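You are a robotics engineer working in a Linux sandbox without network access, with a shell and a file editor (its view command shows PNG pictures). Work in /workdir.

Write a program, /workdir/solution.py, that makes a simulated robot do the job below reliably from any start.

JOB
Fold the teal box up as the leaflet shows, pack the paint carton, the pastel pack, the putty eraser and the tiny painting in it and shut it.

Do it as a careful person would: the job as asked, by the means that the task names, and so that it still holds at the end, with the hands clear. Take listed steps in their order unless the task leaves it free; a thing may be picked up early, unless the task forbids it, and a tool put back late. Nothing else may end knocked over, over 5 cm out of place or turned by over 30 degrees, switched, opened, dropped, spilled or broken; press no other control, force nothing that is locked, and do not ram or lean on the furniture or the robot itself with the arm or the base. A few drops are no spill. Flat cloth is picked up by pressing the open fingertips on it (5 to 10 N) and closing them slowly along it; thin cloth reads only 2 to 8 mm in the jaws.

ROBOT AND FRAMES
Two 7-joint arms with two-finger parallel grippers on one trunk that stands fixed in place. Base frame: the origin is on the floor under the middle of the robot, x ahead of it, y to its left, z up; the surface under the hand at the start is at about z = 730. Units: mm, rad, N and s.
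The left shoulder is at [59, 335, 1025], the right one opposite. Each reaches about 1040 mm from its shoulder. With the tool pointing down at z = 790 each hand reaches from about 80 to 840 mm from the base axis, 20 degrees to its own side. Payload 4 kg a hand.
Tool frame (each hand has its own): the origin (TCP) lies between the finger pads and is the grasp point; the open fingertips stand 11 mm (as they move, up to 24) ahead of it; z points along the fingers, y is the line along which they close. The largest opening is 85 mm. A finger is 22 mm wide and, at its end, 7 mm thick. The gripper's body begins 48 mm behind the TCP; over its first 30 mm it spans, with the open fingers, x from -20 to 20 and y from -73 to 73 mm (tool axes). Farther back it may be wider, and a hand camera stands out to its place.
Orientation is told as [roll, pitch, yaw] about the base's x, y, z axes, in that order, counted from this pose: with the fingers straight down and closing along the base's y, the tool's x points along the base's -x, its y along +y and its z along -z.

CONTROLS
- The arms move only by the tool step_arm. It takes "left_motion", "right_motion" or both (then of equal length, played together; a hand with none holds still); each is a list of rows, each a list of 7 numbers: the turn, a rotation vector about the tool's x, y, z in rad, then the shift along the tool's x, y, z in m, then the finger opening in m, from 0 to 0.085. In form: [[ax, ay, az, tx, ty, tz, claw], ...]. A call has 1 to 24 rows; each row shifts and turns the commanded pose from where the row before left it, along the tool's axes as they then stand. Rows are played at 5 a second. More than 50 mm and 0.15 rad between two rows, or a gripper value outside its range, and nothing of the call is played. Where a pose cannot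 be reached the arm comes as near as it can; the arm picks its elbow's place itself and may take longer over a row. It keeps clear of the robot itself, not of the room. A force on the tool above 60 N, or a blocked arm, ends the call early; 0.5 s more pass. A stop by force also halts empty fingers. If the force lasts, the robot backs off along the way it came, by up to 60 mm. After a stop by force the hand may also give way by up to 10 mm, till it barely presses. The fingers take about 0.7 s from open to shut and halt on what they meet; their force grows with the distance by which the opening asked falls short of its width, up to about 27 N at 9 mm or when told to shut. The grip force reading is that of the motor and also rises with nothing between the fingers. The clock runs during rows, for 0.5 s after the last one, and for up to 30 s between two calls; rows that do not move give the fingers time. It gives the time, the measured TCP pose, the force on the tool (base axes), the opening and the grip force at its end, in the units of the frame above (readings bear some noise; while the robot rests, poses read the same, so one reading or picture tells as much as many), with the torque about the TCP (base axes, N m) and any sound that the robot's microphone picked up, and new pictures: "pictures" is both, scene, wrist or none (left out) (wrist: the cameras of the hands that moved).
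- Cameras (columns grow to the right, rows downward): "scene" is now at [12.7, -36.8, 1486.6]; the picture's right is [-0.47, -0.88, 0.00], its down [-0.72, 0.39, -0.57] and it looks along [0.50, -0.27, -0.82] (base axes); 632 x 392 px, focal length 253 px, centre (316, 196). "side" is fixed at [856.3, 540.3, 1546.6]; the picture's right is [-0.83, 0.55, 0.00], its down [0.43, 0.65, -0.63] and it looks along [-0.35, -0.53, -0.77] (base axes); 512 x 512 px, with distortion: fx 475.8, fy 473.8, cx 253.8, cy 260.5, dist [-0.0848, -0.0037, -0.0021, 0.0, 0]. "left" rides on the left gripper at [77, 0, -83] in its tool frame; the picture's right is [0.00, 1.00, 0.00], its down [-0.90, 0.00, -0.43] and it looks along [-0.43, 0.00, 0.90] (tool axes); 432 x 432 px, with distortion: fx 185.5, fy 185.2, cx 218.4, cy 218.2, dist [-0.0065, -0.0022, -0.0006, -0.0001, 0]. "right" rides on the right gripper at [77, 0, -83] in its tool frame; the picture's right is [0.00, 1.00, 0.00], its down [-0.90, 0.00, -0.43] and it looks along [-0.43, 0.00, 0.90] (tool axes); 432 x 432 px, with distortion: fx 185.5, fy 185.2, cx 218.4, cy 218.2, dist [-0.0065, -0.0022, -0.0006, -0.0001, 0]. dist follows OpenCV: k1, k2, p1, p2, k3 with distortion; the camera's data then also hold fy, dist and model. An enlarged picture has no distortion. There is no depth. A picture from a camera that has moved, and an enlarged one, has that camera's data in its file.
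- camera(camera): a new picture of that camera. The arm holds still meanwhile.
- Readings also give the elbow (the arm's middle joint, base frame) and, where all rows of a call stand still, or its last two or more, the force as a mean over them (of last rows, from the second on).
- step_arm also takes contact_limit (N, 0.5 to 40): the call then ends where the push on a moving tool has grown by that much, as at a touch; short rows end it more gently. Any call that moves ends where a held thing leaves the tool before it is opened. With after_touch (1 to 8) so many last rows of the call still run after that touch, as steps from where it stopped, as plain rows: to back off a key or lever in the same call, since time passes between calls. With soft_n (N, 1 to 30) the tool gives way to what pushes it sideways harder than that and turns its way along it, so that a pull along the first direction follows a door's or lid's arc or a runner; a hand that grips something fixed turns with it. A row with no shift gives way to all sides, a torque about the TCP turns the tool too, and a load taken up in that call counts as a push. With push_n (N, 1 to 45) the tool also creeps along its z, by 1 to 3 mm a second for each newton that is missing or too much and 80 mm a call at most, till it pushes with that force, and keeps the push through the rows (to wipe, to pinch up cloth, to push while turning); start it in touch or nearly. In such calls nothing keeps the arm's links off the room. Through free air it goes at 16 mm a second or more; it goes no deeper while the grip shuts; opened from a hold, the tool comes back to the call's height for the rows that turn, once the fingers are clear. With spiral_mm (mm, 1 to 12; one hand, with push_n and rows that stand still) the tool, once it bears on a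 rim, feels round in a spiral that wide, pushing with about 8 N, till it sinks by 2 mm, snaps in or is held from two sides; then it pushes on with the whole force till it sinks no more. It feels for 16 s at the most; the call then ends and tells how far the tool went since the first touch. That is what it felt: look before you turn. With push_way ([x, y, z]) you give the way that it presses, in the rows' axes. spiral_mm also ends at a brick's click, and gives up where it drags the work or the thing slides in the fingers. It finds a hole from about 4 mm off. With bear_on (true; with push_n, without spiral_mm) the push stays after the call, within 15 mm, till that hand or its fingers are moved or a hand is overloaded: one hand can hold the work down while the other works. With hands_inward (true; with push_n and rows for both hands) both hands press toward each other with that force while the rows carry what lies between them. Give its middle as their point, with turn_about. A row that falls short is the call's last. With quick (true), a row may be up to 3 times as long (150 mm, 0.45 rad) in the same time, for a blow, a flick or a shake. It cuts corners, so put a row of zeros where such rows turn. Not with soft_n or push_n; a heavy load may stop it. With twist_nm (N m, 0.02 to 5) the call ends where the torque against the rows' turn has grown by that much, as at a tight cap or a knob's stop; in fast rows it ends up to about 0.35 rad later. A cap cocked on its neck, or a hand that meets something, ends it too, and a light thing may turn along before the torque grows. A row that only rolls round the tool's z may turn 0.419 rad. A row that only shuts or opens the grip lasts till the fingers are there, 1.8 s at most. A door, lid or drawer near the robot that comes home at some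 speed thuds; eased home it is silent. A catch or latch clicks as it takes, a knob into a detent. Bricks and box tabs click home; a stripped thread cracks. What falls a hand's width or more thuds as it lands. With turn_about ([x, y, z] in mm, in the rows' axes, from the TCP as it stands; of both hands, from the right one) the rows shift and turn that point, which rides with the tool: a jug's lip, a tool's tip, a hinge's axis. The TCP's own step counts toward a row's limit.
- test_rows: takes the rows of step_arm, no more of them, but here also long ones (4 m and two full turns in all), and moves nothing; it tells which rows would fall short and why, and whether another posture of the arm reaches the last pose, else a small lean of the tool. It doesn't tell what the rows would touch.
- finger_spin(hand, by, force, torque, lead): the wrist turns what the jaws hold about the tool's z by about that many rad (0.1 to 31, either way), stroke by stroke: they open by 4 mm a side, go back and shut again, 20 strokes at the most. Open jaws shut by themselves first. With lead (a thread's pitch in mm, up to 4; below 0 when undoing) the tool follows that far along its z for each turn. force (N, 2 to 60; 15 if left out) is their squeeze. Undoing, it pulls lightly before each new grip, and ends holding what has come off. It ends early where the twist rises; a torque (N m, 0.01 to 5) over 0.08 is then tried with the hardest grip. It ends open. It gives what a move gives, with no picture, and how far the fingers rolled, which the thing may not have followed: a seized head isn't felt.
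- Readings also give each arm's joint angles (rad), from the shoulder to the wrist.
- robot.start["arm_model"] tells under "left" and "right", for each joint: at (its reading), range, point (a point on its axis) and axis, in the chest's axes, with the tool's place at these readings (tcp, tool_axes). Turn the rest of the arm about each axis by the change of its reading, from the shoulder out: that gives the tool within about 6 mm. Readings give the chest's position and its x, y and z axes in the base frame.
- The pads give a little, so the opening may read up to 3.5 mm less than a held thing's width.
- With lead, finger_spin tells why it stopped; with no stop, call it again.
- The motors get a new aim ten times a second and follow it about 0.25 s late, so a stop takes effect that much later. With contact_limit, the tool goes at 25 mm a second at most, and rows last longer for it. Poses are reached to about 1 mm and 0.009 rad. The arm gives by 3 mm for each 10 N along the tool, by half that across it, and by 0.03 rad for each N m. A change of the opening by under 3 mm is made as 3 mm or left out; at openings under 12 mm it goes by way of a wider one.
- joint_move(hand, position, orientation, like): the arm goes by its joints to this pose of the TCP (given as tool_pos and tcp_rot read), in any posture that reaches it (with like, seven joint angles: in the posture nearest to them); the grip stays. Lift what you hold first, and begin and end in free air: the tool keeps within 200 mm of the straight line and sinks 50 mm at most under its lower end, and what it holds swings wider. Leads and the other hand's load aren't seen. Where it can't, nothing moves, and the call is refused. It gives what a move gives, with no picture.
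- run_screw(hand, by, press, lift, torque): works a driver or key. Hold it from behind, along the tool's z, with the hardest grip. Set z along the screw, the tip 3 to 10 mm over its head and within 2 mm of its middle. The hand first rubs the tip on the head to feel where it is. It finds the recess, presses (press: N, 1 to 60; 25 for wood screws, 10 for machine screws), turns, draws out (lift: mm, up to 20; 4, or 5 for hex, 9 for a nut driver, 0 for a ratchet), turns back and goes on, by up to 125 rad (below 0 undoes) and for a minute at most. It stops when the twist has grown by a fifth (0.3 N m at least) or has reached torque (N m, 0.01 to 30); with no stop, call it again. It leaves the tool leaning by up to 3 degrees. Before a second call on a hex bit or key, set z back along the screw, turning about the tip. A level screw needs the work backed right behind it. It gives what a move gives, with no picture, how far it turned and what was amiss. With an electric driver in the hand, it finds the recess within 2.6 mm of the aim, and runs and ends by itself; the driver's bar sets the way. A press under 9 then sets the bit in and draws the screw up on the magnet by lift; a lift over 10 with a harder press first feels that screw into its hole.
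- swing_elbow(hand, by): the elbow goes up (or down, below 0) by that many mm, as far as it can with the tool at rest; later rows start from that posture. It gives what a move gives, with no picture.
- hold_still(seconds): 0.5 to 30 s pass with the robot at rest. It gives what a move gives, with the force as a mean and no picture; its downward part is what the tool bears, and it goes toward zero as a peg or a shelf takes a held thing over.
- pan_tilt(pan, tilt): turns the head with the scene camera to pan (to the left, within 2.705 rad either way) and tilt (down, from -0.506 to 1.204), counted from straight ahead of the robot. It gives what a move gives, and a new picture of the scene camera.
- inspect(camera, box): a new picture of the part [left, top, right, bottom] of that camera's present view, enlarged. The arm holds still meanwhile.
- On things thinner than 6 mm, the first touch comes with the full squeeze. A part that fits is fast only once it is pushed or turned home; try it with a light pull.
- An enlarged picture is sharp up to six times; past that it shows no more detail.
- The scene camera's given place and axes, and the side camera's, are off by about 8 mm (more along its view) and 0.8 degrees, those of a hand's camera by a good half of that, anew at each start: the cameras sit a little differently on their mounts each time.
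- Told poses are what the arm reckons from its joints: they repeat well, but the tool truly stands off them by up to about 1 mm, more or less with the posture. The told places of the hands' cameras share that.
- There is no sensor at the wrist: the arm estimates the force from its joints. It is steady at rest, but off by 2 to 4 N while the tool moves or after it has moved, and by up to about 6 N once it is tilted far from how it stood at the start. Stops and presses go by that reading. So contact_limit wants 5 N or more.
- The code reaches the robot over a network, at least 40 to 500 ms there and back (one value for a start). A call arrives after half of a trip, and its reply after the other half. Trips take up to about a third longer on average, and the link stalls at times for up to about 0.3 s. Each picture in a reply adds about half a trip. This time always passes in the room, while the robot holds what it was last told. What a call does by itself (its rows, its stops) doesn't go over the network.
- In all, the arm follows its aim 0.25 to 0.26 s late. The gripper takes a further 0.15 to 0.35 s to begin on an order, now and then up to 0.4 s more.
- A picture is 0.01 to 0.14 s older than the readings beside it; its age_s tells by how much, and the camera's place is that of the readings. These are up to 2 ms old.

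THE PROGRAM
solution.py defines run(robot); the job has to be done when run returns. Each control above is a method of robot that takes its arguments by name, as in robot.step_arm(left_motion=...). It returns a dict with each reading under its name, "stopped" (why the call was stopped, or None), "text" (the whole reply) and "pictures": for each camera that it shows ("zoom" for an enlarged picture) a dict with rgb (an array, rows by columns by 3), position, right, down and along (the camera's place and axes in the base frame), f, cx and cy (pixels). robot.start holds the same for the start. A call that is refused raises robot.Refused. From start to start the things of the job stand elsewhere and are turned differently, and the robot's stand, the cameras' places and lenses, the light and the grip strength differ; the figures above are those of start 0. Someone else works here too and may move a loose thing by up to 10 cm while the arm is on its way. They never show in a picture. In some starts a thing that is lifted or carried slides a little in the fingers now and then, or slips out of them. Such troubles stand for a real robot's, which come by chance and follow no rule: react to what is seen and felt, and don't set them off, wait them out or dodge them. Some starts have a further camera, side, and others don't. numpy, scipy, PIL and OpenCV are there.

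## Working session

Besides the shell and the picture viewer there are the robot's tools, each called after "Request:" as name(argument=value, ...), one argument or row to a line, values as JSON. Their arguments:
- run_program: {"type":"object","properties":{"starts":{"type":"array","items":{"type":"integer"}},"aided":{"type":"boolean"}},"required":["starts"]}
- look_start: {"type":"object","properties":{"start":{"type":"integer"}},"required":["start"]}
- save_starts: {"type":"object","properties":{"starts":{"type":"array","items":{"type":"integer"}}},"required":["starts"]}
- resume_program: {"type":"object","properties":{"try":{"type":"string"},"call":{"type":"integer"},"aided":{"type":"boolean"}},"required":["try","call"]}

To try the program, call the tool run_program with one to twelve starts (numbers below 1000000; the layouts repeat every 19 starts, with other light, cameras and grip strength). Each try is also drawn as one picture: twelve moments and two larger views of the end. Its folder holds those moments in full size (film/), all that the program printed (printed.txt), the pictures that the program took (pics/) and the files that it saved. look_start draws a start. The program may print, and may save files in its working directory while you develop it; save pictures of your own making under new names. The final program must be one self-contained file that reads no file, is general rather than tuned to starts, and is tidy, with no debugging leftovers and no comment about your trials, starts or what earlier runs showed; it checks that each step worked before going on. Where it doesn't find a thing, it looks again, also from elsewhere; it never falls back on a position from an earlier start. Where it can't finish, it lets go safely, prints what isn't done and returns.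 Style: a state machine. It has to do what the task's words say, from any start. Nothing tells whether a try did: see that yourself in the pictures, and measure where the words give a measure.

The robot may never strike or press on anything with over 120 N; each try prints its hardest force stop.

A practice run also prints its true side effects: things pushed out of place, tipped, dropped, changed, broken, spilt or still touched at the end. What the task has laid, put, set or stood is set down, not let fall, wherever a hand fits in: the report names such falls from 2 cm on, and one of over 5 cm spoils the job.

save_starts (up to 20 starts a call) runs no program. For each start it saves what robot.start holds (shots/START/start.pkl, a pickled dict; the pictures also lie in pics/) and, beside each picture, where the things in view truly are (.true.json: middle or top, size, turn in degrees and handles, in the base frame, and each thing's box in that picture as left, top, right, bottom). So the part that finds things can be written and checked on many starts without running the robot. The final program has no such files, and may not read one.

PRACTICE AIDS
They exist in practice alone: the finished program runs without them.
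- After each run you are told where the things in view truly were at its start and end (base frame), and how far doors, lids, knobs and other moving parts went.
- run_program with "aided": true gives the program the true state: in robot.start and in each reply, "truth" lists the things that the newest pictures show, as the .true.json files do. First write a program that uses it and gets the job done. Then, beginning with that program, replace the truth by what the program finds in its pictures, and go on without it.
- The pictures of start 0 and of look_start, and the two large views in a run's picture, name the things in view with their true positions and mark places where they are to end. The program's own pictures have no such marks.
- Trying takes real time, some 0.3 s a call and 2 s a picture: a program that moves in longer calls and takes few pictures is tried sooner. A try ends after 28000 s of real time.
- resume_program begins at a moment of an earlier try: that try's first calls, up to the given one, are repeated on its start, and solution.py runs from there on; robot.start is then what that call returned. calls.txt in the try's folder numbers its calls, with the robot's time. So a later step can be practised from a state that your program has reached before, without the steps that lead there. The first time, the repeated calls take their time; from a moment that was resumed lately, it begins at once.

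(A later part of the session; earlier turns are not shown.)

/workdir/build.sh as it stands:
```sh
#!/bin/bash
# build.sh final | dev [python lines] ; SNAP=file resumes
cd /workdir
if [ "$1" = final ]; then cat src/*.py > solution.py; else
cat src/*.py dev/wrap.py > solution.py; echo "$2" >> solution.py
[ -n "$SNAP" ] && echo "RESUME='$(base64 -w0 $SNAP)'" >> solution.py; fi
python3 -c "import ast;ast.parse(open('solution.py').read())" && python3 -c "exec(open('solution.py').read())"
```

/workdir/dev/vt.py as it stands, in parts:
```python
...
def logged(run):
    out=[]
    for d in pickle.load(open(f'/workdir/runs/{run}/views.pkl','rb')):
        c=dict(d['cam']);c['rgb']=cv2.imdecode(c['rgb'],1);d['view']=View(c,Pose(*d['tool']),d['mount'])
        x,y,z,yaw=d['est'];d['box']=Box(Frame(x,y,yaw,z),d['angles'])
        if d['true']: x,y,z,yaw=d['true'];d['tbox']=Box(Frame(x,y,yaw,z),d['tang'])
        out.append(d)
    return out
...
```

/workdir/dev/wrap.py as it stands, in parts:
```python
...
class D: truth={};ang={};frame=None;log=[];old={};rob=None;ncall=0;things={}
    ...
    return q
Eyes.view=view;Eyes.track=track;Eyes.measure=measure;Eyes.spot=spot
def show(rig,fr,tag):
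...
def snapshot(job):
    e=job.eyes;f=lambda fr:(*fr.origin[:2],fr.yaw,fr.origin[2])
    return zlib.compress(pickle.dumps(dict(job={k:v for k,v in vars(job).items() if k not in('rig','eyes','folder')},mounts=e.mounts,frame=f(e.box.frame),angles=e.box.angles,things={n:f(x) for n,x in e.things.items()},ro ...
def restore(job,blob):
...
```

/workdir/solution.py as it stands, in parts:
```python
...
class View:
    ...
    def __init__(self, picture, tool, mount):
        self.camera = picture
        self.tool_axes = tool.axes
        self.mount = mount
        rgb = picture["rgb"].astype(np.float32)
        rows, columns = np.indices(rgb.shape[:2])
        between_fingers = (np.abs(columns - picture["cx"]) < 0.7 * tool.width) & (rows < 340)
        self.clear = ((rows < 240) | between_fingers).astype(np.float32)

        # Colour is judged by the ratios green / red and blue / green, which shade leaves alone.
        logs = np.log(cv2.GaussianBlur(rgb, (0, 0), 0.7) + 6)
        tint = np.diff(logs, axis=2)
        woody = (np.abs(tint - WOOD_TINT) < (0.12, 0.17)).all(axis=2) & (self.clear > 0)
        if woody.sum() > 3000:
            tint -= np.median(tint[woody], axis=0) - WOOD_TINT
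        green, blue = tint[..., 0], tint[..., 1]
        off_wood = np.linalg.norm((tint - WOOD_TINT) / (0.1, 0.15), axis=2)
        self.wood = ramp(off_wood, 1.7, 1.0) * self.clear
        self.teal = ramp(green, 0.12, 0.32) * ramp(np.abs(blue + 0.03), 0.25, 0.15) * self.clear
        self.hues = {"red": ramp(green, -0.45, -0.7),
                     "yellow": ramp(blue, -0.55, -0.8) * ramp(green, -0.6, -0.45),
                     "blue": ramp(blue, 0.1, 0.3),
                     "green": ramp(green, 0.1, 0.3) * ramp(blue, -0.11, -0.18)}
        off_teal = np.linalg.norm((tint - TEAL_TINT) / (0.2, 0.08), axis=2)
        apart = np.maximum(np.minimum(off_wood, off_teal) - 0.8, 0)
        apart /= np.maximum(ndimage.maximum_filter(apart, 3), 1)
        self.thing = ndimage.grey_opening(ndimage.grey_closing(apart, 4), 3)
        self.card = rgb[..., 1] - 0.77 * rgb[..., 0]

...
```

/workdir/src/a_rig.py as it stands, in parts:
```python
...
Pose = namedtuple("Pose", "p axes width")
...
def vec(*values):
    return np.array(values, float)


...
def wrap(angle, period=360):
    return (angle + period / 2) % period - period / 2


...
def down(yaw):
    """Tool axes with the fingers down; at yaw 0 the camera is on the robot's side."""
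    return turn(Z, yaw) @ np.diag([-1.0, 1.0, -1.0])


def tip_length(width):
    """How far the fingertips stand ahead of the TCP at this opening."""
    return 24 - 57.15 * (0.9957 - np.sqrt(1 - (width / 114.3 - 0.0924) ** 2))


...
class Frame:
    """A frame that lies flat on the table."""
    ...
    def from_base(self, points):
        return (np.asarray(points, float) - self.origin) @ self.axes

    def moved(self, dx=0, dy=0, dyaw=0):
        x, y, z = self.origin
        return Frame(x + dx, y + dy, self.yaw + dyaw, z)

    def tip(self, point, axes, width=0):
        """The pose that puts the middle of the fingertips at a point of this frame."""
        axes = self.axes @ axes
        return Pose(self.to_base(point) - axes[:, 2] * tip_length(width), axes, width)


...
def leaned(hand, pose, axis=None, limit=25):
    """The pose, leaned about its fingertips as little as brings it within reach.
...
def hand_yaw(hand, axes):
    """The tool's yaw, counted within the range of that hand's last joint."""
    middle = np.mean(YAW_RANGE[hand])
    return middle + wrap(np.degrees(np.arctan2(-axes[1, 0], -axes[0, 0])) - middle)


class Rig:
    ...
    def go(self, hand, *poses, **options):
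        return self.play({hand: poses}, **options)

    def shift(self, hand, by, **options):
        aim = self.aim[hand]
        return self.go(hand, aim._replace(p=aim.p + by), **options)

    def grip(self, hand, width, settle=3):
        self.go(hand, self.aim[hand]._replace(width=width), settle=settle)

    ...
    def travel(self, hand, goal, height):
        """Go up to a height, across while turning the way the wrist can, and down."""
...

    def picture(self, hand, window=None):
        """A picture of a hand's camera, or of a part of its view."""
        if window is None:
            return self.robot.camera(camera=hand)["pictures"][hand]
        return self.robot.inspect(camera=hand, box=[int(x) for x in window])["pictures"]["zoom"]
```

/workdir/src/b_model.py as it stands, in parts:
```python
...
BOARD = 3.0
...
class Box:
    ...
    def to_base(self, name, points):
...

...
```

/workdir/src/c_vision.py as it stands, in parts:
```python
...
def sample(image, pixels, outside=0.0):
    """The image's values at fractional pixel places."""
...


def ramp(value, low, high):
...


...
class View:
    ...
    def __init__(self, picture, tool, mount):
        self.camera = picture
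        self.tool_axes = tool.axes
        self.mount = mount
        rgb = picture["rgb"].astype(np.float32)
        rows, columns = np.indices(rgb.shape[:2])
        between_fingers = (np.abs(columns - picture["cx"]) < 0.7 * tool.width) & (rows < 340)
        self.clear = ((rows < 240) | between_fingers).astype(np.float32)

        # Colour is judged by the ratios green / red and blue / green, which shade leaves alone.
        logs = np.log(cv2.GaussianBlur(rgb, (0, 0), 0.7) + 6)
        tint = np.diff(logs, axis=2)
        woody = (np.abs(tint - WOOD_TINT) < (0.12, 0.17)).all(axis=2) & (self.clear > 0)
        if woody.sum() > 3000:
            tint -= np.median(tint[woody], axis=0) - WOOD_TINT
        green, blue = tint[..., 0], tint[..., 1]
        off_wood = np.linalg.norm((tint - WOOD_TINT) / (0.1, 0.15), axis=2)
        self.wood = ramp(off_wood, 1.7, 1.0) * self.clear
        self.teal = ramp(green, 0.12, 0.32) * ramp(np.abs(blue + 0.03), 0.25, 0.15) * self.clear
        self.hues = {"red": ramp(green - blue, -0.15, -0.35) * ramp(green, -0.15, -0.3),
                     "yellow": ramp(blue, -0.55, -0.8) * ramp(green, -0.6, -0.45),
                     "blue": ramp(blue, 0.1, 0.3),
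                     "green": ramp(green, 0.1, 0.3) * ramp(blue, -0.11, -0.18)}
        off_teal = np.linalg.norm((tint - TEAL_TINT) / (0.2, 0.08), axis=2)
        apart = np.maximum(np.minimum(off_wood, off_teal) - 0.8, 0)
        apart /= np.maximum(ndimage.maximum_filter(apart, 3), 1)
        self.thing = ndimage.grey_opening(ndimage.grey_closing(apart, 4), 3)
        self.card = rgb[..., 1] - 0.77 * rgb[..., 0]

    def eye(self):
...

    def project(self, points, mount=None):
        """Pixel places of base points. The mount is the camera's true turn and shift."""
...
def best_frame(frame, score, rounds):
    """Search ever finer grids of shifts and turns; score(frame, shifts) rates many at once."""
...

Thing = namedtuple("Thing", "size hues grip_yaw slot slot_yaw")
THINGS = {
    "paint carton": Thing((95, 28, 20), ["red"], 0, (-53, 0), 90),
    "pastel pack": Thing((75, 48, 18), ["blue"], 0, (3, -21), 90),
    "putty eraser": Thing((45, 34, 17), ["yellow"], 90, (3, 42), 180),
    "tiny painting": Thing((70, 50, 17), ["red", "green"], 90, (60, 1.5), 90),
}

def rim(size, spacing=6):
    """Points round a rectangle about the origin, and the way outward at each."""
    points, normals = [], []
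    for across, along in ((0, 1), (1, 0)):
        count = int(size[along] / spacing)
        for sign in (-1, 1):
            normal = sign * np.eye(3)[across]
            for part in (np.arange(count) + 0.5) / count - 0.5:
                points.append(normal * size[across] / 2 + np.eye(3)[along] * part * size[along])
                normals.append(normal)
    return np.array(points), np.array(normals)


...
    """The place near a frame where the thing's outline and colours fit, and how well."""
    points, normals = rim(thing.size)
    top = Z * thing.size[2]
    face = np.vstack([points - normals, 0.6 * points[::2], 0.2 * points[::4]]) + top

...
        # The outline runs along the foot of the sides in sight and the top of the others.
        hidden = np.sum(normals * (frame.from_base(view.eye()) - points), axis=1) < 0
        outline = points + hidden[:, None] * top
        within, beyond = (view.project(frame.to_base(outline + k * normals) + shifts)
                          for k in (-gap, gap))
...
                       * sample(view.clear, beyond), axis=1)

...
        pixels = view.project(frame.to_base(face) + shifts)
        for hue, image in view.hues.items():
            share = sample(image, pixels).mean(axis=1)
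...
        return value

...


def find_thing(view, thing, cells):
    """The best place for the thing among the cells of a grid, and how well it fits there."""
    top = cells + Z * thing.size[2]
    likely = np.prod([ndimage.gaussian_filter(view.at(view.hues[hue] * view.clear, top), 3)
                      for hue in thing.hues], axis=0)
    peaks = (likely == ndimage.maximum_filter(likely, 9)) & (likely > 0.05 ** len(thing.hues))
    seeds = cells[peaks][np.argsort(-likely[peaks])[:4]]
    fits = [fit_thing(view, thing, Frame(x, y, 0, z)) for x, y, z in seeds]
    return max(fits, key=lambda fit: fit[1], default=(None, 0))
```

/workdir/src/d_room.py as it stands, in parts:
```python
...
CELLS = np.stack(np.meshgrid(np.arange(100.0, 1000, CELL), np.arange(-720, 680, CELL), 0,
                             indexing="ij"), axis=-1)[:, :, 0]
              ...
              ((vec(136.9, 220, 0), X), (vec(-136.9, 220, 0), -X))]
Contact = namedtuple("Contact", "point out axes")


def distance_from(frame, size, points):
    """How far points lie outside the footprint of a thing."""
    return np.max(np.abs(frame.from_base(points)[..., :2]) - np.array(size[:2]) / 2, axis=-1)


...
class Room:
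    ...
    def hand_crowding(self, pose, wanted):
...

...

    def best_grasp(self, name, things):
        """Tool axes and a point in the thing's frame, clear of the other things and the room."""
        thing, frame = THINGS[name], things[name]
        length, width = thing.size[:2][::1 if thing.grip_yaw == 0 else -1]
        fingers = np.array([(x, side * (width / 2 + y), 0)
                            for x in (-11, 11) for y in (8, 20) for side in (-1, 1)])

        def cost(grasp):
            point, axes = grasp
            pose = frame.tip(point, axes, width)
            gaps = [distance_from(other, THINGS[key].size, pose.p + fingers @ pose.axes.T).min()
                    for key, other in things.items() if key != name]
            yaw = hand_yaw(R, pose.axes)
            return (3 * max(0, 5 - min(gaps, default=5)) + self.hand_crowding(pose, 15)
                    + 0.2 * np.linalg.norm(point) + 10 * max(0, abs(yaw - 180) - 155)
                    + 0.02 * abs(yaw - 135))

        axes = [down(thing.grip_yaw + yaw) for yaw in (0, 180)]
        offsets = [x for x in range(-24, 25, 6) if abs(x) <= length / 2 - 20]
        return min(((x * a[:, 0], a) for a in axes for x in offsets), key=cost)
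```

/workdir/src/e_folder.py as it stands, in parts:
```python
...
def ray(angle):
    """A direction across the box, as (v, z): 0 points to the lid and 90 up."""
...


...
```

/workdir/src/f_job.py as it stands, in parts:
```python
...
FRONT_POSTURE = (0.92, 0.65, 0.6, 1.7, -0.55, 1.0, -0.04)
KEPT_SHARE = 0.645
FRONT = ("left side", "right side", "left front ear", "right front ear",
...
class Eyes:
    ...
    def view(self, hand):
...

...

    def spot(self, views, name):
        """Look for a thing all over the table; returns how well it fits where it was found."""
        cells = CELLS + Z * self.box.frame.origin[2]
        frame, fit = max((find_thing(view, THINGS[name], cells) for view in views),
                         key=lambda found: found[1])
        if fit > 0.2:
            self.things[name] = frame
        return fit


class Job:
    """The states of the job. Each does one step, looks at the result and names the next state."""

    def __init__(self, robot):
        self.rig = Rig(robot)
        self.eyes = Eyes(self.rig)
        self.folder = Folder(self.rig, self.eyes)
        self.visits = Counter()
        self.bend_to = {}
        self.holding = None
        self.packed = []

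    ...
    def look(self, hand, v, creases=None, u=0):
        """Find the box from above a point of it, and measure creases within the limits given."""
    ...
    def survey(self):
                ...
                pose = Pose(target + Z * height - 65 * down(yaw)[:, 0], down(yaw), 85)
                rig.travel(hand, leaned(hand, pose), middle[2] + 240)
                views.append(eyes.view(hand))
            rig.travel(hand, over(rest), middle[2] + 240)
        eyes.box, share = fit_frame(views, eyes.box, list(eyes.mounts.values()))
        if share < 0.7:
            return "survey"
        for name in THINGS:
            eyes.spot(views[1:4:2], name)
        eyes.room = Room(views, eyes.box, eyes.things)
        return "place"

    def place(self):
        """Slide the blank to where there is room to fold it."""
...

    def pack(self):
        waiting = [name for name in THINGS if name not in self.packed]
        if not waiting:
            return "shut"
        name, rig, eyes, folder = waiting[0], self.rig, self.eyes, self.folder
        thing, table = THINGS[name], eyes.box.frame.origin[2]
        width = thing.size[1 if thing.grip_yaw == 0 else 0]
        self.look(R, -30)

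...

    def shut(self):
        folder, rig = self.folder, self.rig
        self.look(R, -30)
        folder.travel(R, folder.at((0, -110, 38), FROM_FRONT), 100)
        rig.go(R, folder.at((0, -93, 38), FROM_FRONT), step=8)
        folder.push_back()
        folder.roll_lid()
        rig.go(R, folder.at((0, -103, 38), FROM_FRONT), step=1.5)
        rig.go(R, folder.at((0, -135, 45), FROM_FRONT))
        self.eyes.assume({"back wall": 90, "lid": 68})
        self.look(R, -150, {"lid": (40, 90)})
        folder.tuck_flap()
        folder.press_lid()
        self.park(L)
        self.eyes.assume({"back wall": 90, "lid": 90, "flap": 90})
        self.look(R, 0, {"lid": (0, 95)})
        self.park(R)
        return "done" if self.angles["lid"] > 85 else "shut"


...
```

View /tmp/a.png

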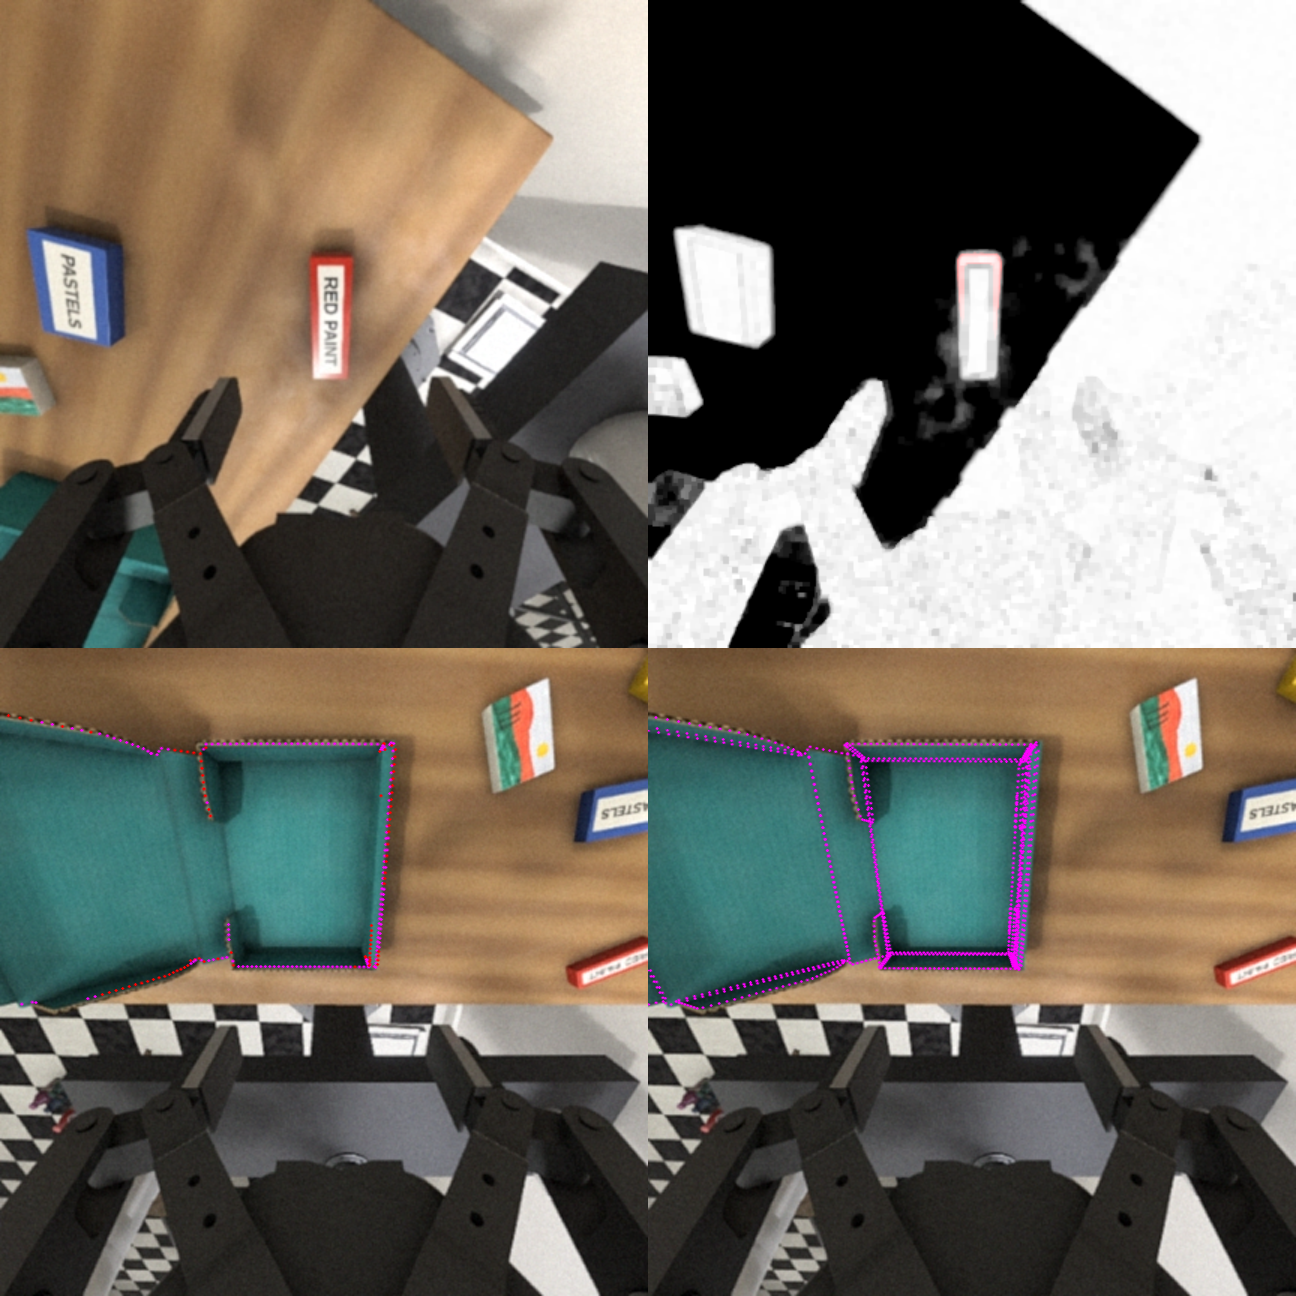

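```bash
cd /workdir && python3 - <<'E'
p='src/c_vision.py';s=open(p).read()
s=s.replace('''"red": ramp(green, -0.45, -0.7),''','''"red": ramp(green - blue, -0.15, -0.35) * ramp(green, -0.15, -0.3),''')
a=s.index("def fit_thing(");b=s.index("def find_thing(")
s=s[:a]+'''def fit_thing(view, thing, frame, angle=90):
    """The place near a frame where the thing's outline and colours fit, and how well."""
    points, normals = rim(thing.size)
    top = Z * thing.size[2]
    face = np.vstack([points - normals, 0.6 * points[::2], 0.2 * points[::4]]) + top

    def outline_fit(frame, shifts, gap=2):
        # The outline runs along the foot of the sides in sight and the top of the others.
        hidden = np.sum(normals * (frame.from_base(view.eye()) - points), axis=1) < 0
        outline = points + hidden[:, None] * top
        within, beyond = (view.project(frame.to_base(outline + k * normals) + shifts)
                          for k in (-gap, gap))
        return np.mean((sample(view.thing, within) - sample(view.thing, beyond))
                       * sample(view.clear, beyond), axis=1)

    def whole_fit(frame, shifts, gap=4):
        value = outline_fit(frame, shifts, gap)
        pixels = view.project(frame.to_base(face) + shifts)
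        for hue, image in view.hues.items():
            share = sample(image, pixels).mean(axis=1)
            value *= ramp(share, 0, 0.08) if hue in thing.hues else ramp(share, 0.3, 0.05)
        return value

    frame, _ = best_frame(frame, whole_fit, [(35, 5, angle, 9)])
    frame, _ = best_frame(frame, outline_fit, [(7.5, 1.5, 8, 2), (1, 0.5, 2, 0.5)])
    return frame, whole_fit(frame, np.zeros((1, 1, 3)), 3)[0]


'''+s[b:]
open(p,'w').write(s)
E
cat > dev/t2.py <<'E'
import sys
exec(open('dev/vt.py').read())
for run in sys.argv[1:]:
  for d in logged(run):
    if d['hand']!=R or d['state'] not in ('survey','pack','pick','search') : continue
    v=d['view'];out=[];t0=time.time()
    for n,th in THINGS.items():
        f,q=find_thing(v,th,CELLS+Z*730);t=d['things'].get(n)
        if q>0.15: out.append(f"{n[:6]} {q:.2f}"+(f" e{np.linalg.norm(f.origin[:2]-t['centre'][:2]):.1f} {wrap(f.yaw-t['yaw'],180):.0f}" if t else ''))
    print(run,d['call'],*out,f'{time.time()-t0:.1f}s',sep=' | ')
E
python3 dev/t2.py 048_start38 039_start38 | head -30; ls runs/038_start20 runs/038_start20/pics | head -40
```

```text
048_start38 | 350 | paint  0.64 e3.6 0 | pastel 0.38 e11.5 0 | tiny p 0.92 e1.0 1 | 0.6s
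048_start38 | 352 | paint  0.72 e2.1 0 | pastel 0.92 e1.1 0 | 0.3s
048_start38 | 354 | paint  0.62 e4.0 1 | pastel 0.50 e3.4 2 | tiny p 0.93 e1.0 0 | 0.6s
048_start38 | 356 | paint  0.67 e2.5 0 | pastel 0.92 e1.4 0 | 0.3s
048_start38 | 358 | paint  0.64 e2.9 0 | pastel 0.48 e2.9 4 | tiny p 0.92 e1.1 0 | 0.6s
048_start38 | 360 | paint  0.66 e2.5 1 | pastel 0.91 e0.7 0 | 0.3s
048_start38 | 362 | paint  0.63 e4.0 0 | pastel 0.51 e2.5 2 | tiny p 0.93 e0.7 0 | 0.6s
048_start38 | 364 | paint  0.71 e2.2 0 | pastel 0.89 e1.1 0 | 0.3s
048_start38 | 366 | paint  0.62 e3.4 0 | pastel 0.48 e4.0 2 | tiny p 0.92 e1.0 0 | 0.6s
048_start38 | 368 | paint  0.68 e2.5 0 | pastel 0.91 e1.4 0 | 0.3s
048_start38 | 370 | paint  0.63 e4.0 0 | pastel 0.47 e4.0 2 | tiny p 0.92 e1.1 0 | 0.6s
048_start38 | 372 | paint  0.62 e2.5 0 | pastel 0.92 e1.4 0 | 0.3s
048_start38 | 374 | paint  0.63 e4.0 0 | pastel 0.52 e2.5 2 | tiny p 0.93 e1.1 0 | 0.6s
048_start38 | 376 | paint  0.71 e2.7 0 | pastel 0.91 e1.1 0 | 0.3s
048_start38 | 378 | paint  0.63 e3.4 0 | pastel 0.47 e2.5 4 | tiny p 0.93 e1.0 0 | 0.6s
048_start38 | 380 | paint  0.63 e2.7 0 | pastel 0.92 e1.4 0 | 0.3s
048_start38 | 382 | paint  0.65 e3.8 0 | pastel 0.43 e11.0 -1 | tiny p 0.93 e1.0 0 | 0.6s
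048_start38 | 384 | paint  0.65 e2.5 0 | pastel 0.92 e1.1 0 | 0.3s
039_start38 | 6 | paint  0.71 e0.5 0 | pastel 0.58 e1.8 0 | putty  0.51 e1.4 2 | tiny p 0.57 e6.5 -2 | 0.6s
039_start38 | 9 | paint  0.41 e5.9 0 | pastel 0.76 e6.6 0 | putty  0.56 e7.0 -2 | tiny p 0.85 e5.4 1 | 0.6s
runs/038_start20:
calls.txt
film
film.png
pics
printed.txt
solution.py

runs/038_start20/pics:
000_left.json
000_left.png
000_right.json
000_right.png
000_scene.json
000_scene.png
000_side.json
000_side.png
007_left.json
007_left.png
008_right.json
008_right.png
010_left.json
010_left.png
011_right.json
011_right.png
016_left.json
016_left.png
020_left.json
020_left.png
023_left.json
023_left.png
027_right.json
027_right.png
029_right.json
029_right.png
034_right.json
034_right.png
035_zoom.json
035_zoom.png
039_right.json
```

```bash
cd /workdir && python3 - <<'E'
p='src/c_vision.py';s=open(p).read()
a=s.index("Thing = namedtuple(");b=s.index("def rim(")
s=s[:a]+'''# The fingers close along the side grip_side, which leaves them room in the thing's slot.
Thing = namedtuple("Thing", "size hues grip_side slot")
THINGS = {
    "paint carton": Thing((95, 28, 20), ["red"], 1, (-53, 0, 90)),
    "pastel pack": Thing((75, 48, 18), ["blue"], 1, (3, -21, 90)),
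    "putty eraser": Thing((45, 34, 17), ["yellow"], 0, (3, 42, 0)),
    "tiny painting": Thing((70, 50, 17), ["red", "green"], 0, (60, 1.5, 90)),
}


'''+s[b:]
open(p,'w').write(s)

p='src/a_rig.py';s=open(p).read()
s=s.replace('''    def tip(self, point, axes, width=0):''','''    def within(self, u, v, yaw):
        """Another flat frame, given in this one."""
        x, y, z = self.to_base((u, v, 0))
        return Frame(x, y, self.yaw + yaw, z)

    def tip(self, point, axes, width=0):''')
a=s.index("    def picture(")
s=s[:a]+'''    def picture(self, hand):
        return self.robot.camera(camera=hand)["pictures"][hand]
'''
open(p,'w').write(s)

p='src/d_room.py';s=open(p).read()
a=s.index("    def best_grasp(")
s=s[:a]+'''    def best_grasp(self, name, things, box):
        """The way to take a thing that leaves the fingers most room among the others."""
        thing, frame = THINGS[name], things[name]
        obstacles = [(other, THINGS[key].size) for key, other in things.items() if key != name]
        obstacles += [(box.frame.within(u, v, 0), size) for u, v, *size in WALLS]

        def cost(grasp):
            width = thing.size[grasp.side]
            pose = frame.tip(grasp.point, grasp.axes, width)
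            fingers = pose.p + np.array([(x, sign * (width / 2 + y), 0) for x in (-11, 0, 11)
                                         for y in (8, 14, 20) for sign in (-1, 1)]) @ pose.axes.T
            gap = min(distance_from(*obstacle, fingers).min() for obstacle in obstacles)
            yaw = hand_yaw(R, pose.axes)
            return (3 * max(0, 5 - gap) + self.hand_crowding(pose, 15)
                    + 0.2 * np.linalg.norm(grasp.point) + 10 * max(0, abs(yaw - 180) - 155)
                    + 0.02 * abs(yaw - 135) + 25 * (grasp.side != thing.grip_side))

        return min((Grasp(side, offset * np.eye(3)[1 - side], down(90 - 90 * side + flip))
                    for side in (0, 1) for flip in (0, 180) for offset in range(-24, 25, 6)
                    if thing.size[side] <= 75 and abs(offset) <= thing.size[1 - side] / 2 - 15),
                   key=cost)
'''
s=s.replace('''Contact = namedtuple("Contact", "point out axes")
''','''Contact = namedtuple("Contact", "point out axes")

# The middles and sizes of the walls of the open box; the last one takes in the lid.
WALLS = [(-101.5, 0, 3, 163), (101.5, 0, 3, 163), (0, -78, 203, 10), (0, 177, 203, 200)]
Grasp = namedtuple("Grasp", "side point axes")
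''')
open(p,'w').write(s)
E
cat > src/e_packer.py <<'E'


# ---------------------------------------------------------------- handling the things

CARRY_HEIGHT = 68


class Packer:
    """The moves of the right hand that take a thing up and set it down."""

    def __init__(self, rig, eyes):
        self.rig = rig
        self.eyes = eyes
        self.name = None
        self.side = None
        self.held = None

    @property
    def width(self):
        return THINGS[self.name].size[self.side]

    def hover(self, name, grasp):
        """Look at a thing from just above it."""
        frame = self.eyes.things[name]
        pose = frame.tip(grasp.point + 100 * Z, grasp.axes, 85)
        self.rig.travel(R, leaned(R, pose), frame.origin[2] + 130)
        return self.eyes.view(R)

    def take(self, name, grasp):
        """Close the fingers on a thing and lift it. False if they did not get it."""
        rig, frame = self.rig, self.eyes.things[name]
        self.name, self.side = name, grasp.side
        pose = leaned(R, frame.tip(grasp.point + 6 * Z, grasp.axes, self.width), limit=8)
        rig.travel(R, Pose(pose.p + 55 * Z, pose.axes, min(85, self.width + 16)),
                   frame.origin[2] + 100)
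        if rig.shift(R, -55 * Z, settle=1, contact_limit=8):
            rig.shift(R, 3 * Z)
        rig.grip(R, self.width - 10, settle=4)
        if not -6 < rig.width(R) - self.width < 4:
            self.leave()
            return False
        aim = rig.aim[R]
        self.held = Pose(frame.from_base(aim.p), frame.axes.T @ aim.axes, aim.width)
        rig.carrying = True
        rig.shift(R, CARRY_HEIGHT * Z, step=15)
        return True

    def leave(self):
        self.rig.carrying = False
        self.rig.grip(R, min(85, self.width + 10), settle=4)
        self.rig.shift(R, 90 * Z, step=15)

    def carried(self):
        """Where the thing in the hand is."""
        pose = self.rig.pose(R)
        axes = pose.axes @ self.held.axes.T
        x, y, z = pose.p - axes @ self.held.p
        return Frame(x, y, np.degrees(np.arctan2(axes[1, 0], axes[0, 0])), z)

    def over(self, place, height):
        """The pose that holds the thing above a place, whichever way round suits the wrist."""
        poses = [Pose(frame.to_base(self.held.p + height * Z), frame.axes @ self.held.axes,
                      self.held.width) for frame in (place, place.moved(dyaw=180))]
        return min(poses, key=lambda pose: abs(hand_yaw(R, pose.axes) - 135))

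    def check_grip(self):
        """See how far the thing lies off the middle of the fingers, and allow for it."""
        expected = self.carried()
        seen, fit = fit_thing(self.eyes.view(R), THINGS[self.name], expected, 0)
        if fit > 0.25:
            along = np.eye(3)[1 - self.side]
            offset = expected.from_base(seen.origin) * along
            self.held = self.held._replace(p=self.held.p - offset)

    def set_down(self, place):
        """Lower the thing until it bears. False, and still holding it, if it is caught high."""
        rig = self.rig
        if not rig.go(R, self.over(place, 30), step=5, settle=0, contact_limit=8):
            lowest = self.over(place, 0)
            tips = lowest.p[2] + lowest.axes[2, 2] * tip_length(self.width)
            rig.go(R, self.over(place, place.origin[2] + BOARD - tips), step=3, contact_limit=6)
        if self.carried().origin[2] - place.origin[2] > 17:
            rig.go(R, self.over(place, CARRY_HEIGHT), step=15)
            return False
        self.eyes.things[self.name] = place
        self.leave()
        return True
E
python3 - <<'E'
p='/workdir/src/f_job.py';s=open(p).read()
a=s.index("    def spot(");b=s.index("class Job:")
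s=s[:a]+'''    def spot(self, views, name, least):
        """Look for a thing all over the table. True if it fits somewhere at least that well."""
        cells = CELLS + Z * self.box.frame.origin[2]
        frame, fit = max((find_thing(view, THINGS[name], cells) for view in views),
                         key=lambda found: found[1])
        if fit > least:
            self.things[name] = frame
        return fit > least

    def slot(self, name):
        return self.box.frame.within(*THINGS[name].slot)

    def in_slot(self, view, name):
        thing, slot = THINGS[name], self.slot(name)
        frame, fit = fit_thing(view, thing, slot)
        if fit < 0.25:
            return False
        self.things[name] = frame
        return distance_from(slot, thing.size, frame.to_base(rim(thing.size)[0])).max() < 10


'''+s[b:]
s=s.replace("eyes.spot(views[1:4:2], name)","eyes.spot(views[1:4:2], name, 0.2)")
s=s.replace("        self.visits = Counter()\n","        self.packer = Packer(self.rig, self.eyes)\n        self.visits = Counter()\n")
a=s.index("    def pack(self):");b=s.index("    def shut(self):")
s=s[:a]+'''    def waiting(self):
        return [name for name in THINGS if name not in self.packed]

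    def pack(self):
        """See which of the things that were set down lie where they should."""
        view = self.look(R, -30)
        self.packed = [name for name in self.packed if self.eyes.in_slot(view, name)]
        return "pick" if self.waiting() else "shut"

    def search(self):
        """Look for the next thing from several places over the table and the box."""
        eyes, views = self.eyes, []
        aside = vec(*(40 * ray(110 * self.visits["search"])), 0)
        for point in (eyes.box.frame.to_base((57, -30, 235)), *SEARCH_POINTS):
            self.rig.travel(R, leaned(R, Pose(point + aside, down(180), 85)), point[2])
            views.append(eyes.view(R))
        return "pick" if eyes.spot(views, self.waiting()[0], 0.2) else "search"

    def pick(self):
        eyes, (name, *others) = self.eyes, self.waiting()
        if name not in eyes.things:
            return "search"
        view = self.packer.hover(name, eyes.room.best_grasp(name, eyes.things, eyes.box))
        expected = eyes.things.pop(name)
        for other in others:
            eyes.spot([view], other, 0.65)
        if not eyes.spot([view], name, 0.35):
            return "search"
        if np.linalg.norm(eyes.things[name].origin - expected.origin) > 25:
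            return "pick"
        grasp = eyes.room.best_grasp(name, eyes.things, eyes.box)
        return "put" if self.packer.take(name, grasp) else "pack"

    def put(self):
        """Set the thing in its slot or, held the wrong way or finding no room, before the box."""
        eyes, packer, name = self.eyes, self.packer, self.packer.name
        del eyes.things[name]
        slot, spare = eyes.slot(name), eyes.spare_place(name)
        self.rig.travel(R, packer.over(spare, CARRY_HEIGHT), 0)
        if packer.side == THINGS[name].grip_side:
            self.rig.go(R, packer.over(slot, CARRY_HEIGHT), step=25, settle=2)
            packer.check_grip()
            self.rig.go(R, packer.over(slot, CARRY_HEIGHT))
            if packer.set_down(slot):
                self.packed.append(name)
                return "pack"
            self.rig.go(R, packer.over(spare, CARRY_HEIGHT), step=25)
        return "pack" if packer.set_down(spare) else "put"

'''+s[b:]
s=s.replace('''    def in_slot(''','''    def spare_place(self, name):
        """A place before the box, as far from the other things as may be."""
        places = [self.box.frame.within(u, -160, THINGS[name].slot[2]) for u in (0, -50, 50)]
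        gaps = [min([110, *(distance_from(frame, THINGS[other].size, place.origin)
                            for other, frame in self.things.items())]) for place in places]
        return places[np.argmax(gaps)]

    def in_slot(''')
s=s.replace('''KEPT_SHARE = 0.645''','''SEARCH_POINTS = (vec(620, -150, 990), vec(650, -360, 990), vec(430, -330, 990))
KEPT_SHARE = 0.645''')
open(p,'w').write(s)
p='/workdir/dev/wrap.py';s=open(p).read()
a=s.index("def spot(");b=s.index("Eyes.view=view")
s=s[:a]+'''_fit=fit_thing;_find=find_thing
def terr(name,f):
    t=D.things.get(name)
    return '' if f is None or t is None else f"e{f.from_base([*t['centre'][:2],0])[:2]} {wrap(f.yaw-t['yaw'],180):.0f}{'' if name in D.truth else '?'}"
def find_thing(*a):
    D.quiet=True;r=_find(*a);D.quiet=False;D.q=max(D.q,r[1]);return r
def fit_thing(v,th,f0,*a):
    f,q=_fit(v,th,f0,*a)
    if not D.quiet: n=[k for k in THINGS if THINGS[k] is th][0];print(f' [{n[:6]} q{q:.2f} off{f0.from_base(f.origin)[:2]} {terr(n,f)}]',end='')
    return f,q
D.quiet=False
def spot(s,views,name,least):
    D.q=0;ok=_spot(s,views,name,least)
    if ok or least<0.6: print(f' <{name[:6]} q{D.q:.2f} {terr(name,s.things[name]) if ok else "MISS"}>',end='')
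    return ok
'''+s[b:]
s=s.replace("not in('rig','eyes','folder')}","not in('rig','eyes','folder','packer')}").replace("MAXV=9","MAXV=12")
open(p,'w').write(s)
E
ls src runs/048_start38 | tr '\n' ' '; SNAP=runs/048_start38/snap_0348_pack.bin ./build.sh dev "STOP_AT='shut'"
```

```text
runs/048_start38: calls.txt film film.png pics printed.txt snap_0263_wings.bin snap_0285_wings.bin snap_0294_flap.bin snap_0294_wings.bin snap_0316_back_wall.bin snap_0348_pack.bin snap_0352_pack.bin snap_0356_pack.bin snap_0360_pack.bin snap_0364_pack.bin snap_0368_pack.bin snap_0372_pack.bin snap_0376_pack.bin snap_0380_pack.bin snap_0384_pack.bin solution.py views.pkl  src: a_rig.py b_model.py c_vision.py d_room.py e_folder.py e_packer.py f_job.py 
```

Request:
resume_program(
  try="048_start38",
  call=348,
  aided=true,
)

```text
start 38: the program ran to its end; ended at 961 s after 24 calls; force stops 0; side effects: none; picture: runs/049_start38/film.png
truly, at the start (base frame, mm): teal box middle [501.0, 105.0, 731.0], turned -13.0 degrees; paint carton middle [368.0, -324.0, 740.0], turned 117.0 degrees; teal box inside top [501.0, 107.0, 733.0], turned -13.0 degrees; pastel pack middle [537.0, -263.0, 739.0], turned 101.0 degrees; putty eraser middle [642.0, -262.0, 738.0], turned -108.0 degrees; tiny painting middle [593.0, -140.0, 738.0], turned -158.0 degrees; teal box front wall middle [478.0, 2.0, 731.0], turned to -0.0 degrees (shut 90.0, open 0.0); teal box left side middle [378.0, 132.0, 731.0], turned to 0.0 degrees (shut 90.0, open 0.0); teal box wall top middle [472.0, -25.0, 731.0], turned to -0.0 degrees (shut 90.0, open 0.0); teal box left front ear middle [355.0, 28.0, 731.0], turned to -0.0 degrees (shut 90.0, open 0.0); teal box inner wall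 middle [466.0, -51.0, 731.0], turned to 0.0 degrees (shut 90.0, open 0.0); teal box back wall middle [524.0, 208.0, 731.0], turned to -0.0 degrees (shut 90.0, open 0.0); teal box right side middle [624.0, 78.0, 731.0], turned to 0.0 degrees (shut 90.0, open 0.0); teal box left back ear middle [401.0, 235.0, 731.0], turned to 0.0 degrees (shut 90.0, open 0.0); teal box right front ear middle [600.0, -27.0, 731.0], turned to -0.0 degrees (shut 90.0, open 0.0); teal box right back ear middle [646.0, 181.0, 731.0], turned to 0.0 degrees (shut 90.0, open 0.0)
truly, at the end (base frame, mm): teal box middle [476.0, 68.0, 731.0], turned 0.0 degrees; paint carton middle [424.0, 67.0, 743.0], turned 91.0 degrees; teal box inside top [476.0, 70.0, 733.0], turned 0.0 degrees; pastel pack middle [536.0, -263.0, 739.0], turned 102.0 degrees; putty eraser middle [642.0, -262.0, 738.0], turned -108.0 degrees; tiny painting middle [593.0, -140.0, 738.0], turned -158.0 degrees; teal box lid flap middle [475.0, 297.0, 887.0], turned to 47.5 degrees (shut 90.0, open 0.0); teal box right front ear middle [549.0, -10.0, 756.0], turned to 89.6 degrees (shut 90.0, open 0.0); teal box wall top middle [477.0, -11.0, 780.0], turned to 88.3 degrees (shut 90.0, open 0.0); teal box front wall middle [477.0, -14.0, 756.0], turned to 89.4 degrees (shut 90.0, open 0.0); teal box inner wall middle [477.0, -7.0, 756.0], turned to 90.8 degrees (shut 90.0, open 0.0); teal box lid middle [476.0, 241.0, 816.0], turned to 0.1 degrees (shut 90.0, open 0.0); teal box left lid wing middle [380.0, 231.0, 832.0], turned to 95.4 degrees (shut 90.0, open 0.0); teal box right lid wing middle [572.0, 232.0, 832.0], turned to 91.7 degrees (shut 90.0, open 0.0); teal box right side middle [578.0, 68.0, 756.0], turned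 to 89.1 degrees (shut 90.0, open 0.0); teal box left side middle [375.0, 68.0, 756.0], turned to 89.1 degrees (shut 90.0, open 0.0)
truly, parts that move: teal box front wall turns from 90 (shut) to 0 (open) degrees: -0 at the start, -0 to 89.4 on the way, 89.4 at the end; teal box left side turns from 90 (shut) to 0 (open) degrees: 0 at the start, 0 to 89.1 on the way, 89.1 at the end; teal box wall top turns from 90 (shut) to 0 (open) degrees: -0 at the start, -0 to 88.7 on the way, 88.3 at the end; teal box left front ear turns from 90 (shut) to 0 (open) degrees: -0 at the start, -0 to -0 on the way, -0 at the end; teal box inner wall turns from 90 (shut) to 0 (open) degrees: 0 at the start, 0 to 90.8 on the way, 90.8 at the end; teal box back wall turns from 90 (shut) to 0 (open) degrees: -0 at the start, -0.2 to 90.6 on the way, 42.5 at the end; teal box right side turns from 90 (shut) to 0 (open) degrees: 0 at the start, 0 to 89.1 on the way, 89.1 at the end; teal box left back ear turns from 90 (shut) to 0 (open) degrees: 0 at the start, 0 to 90.1 on the way, 88 at the end

== pack #348 t910
  #350 sh 0.64 mv [-0.2 -0.1] err [ 0.9 -1.4] 0.5 | FW=89 LS=89 WT=88 LFE=90 IW=91 BW=42 RS=89 LBE=88 RFE=90 RBE=90 LWg=95 FL=48 RWg=92 |
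== pick #350 t912 <pastel q0.93 e[1.1 0.3] 0> <paint  q0.74 e[-0.6  2. ] 0>
== put #356 t926 [paint  q0.46 off[-0. -2.] e[-0.3  2.3] -0]
== pack #364 t944
  #366 sh 0.59 mv [-0.1 -0.2] err [ 0.8 -1.5] 0.4 | RBE=88 | [paint  q0.51 off[3.6 5. ] e[-2.5 -4.8] -1]
== pick #366 t948 <putty  q0.79 e[-1.6  0. ] 0> <pastel q0.77 e[-0.3  1.1] 2>
Traceback (most recent call last):
  File "solution.py", line 1692, in run
    D.state=getattr(job,D.state)()
  File "solution.py", line 1538, in pick
    return "put" if self.packer.take(name, grasp) else "pack"
  File "solution.py", line 1171, in take
    rig.shift(R, CARRY_HEIGHT * Z, step=15)
  File "solution.py", line 237, in shift
    return self.go(hand, aim._replace(p=aim.p + by), **options)
  File "solution.py", line 233, in go
    return self.play({hand: poses}, **options)
  File "solution.py", line 224, in play
    raise Slip()
<run_path>.Slip


END pick #372 t961 FW=89 LS=89 WT=88 LFE=90 IW=91 BW=42 RS=89 LBE=88 RFE=90 RBE=88 LWg=95 FL=48 LID=0 RWg=92
```

```bash
cd /workdir && cat runs/049_start38/calls.txt | tail -8; ls runs/049_start38/pics runs/049_start38/film; cat > dev/t1.py <<'E'
exec(open('dev/vt.py').read())
lg=logged('049_start38');print([d['call'] for d in lg])
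ims=[]
for d in lg[2:5]:
    v=d['view'];ims.append(np.vstack([v.camera['rgb'][:,:,::-1],(np.dstack([v.thing]*3)*255).astype(np.uint8)]))
cv2.imwrite('/tmp/a.png',np.hstack(ims))
E
python3 dev/t1.py
```

```text
365 947.6 s step_arm
366 947.9 s camera
367 952.0 s step_arm
368 952.3 s camera
369 954.4 s step_arm
370 957.6 s step_arm
371 959.8 s step_arm
372 961.4 s step_arm
runs/049_start38/film:
00_700s.png
01_741s.png
02_741s.png
03_781s.png
04_781s.png
05_825s.png
06_825s.png
07_869s.png
08_869s.png
09_916s.png
10_916s.png
11_961s.png

runs/049_start38/pics:
407_right.json
407_right.png
409_right.json
409_right.png
412_right.json
412_right.png
419_right.json
419_right.png
426_right.json
426_right.png
428_right.json
428_right.png
[350, 352, 359, 366, 368]
```

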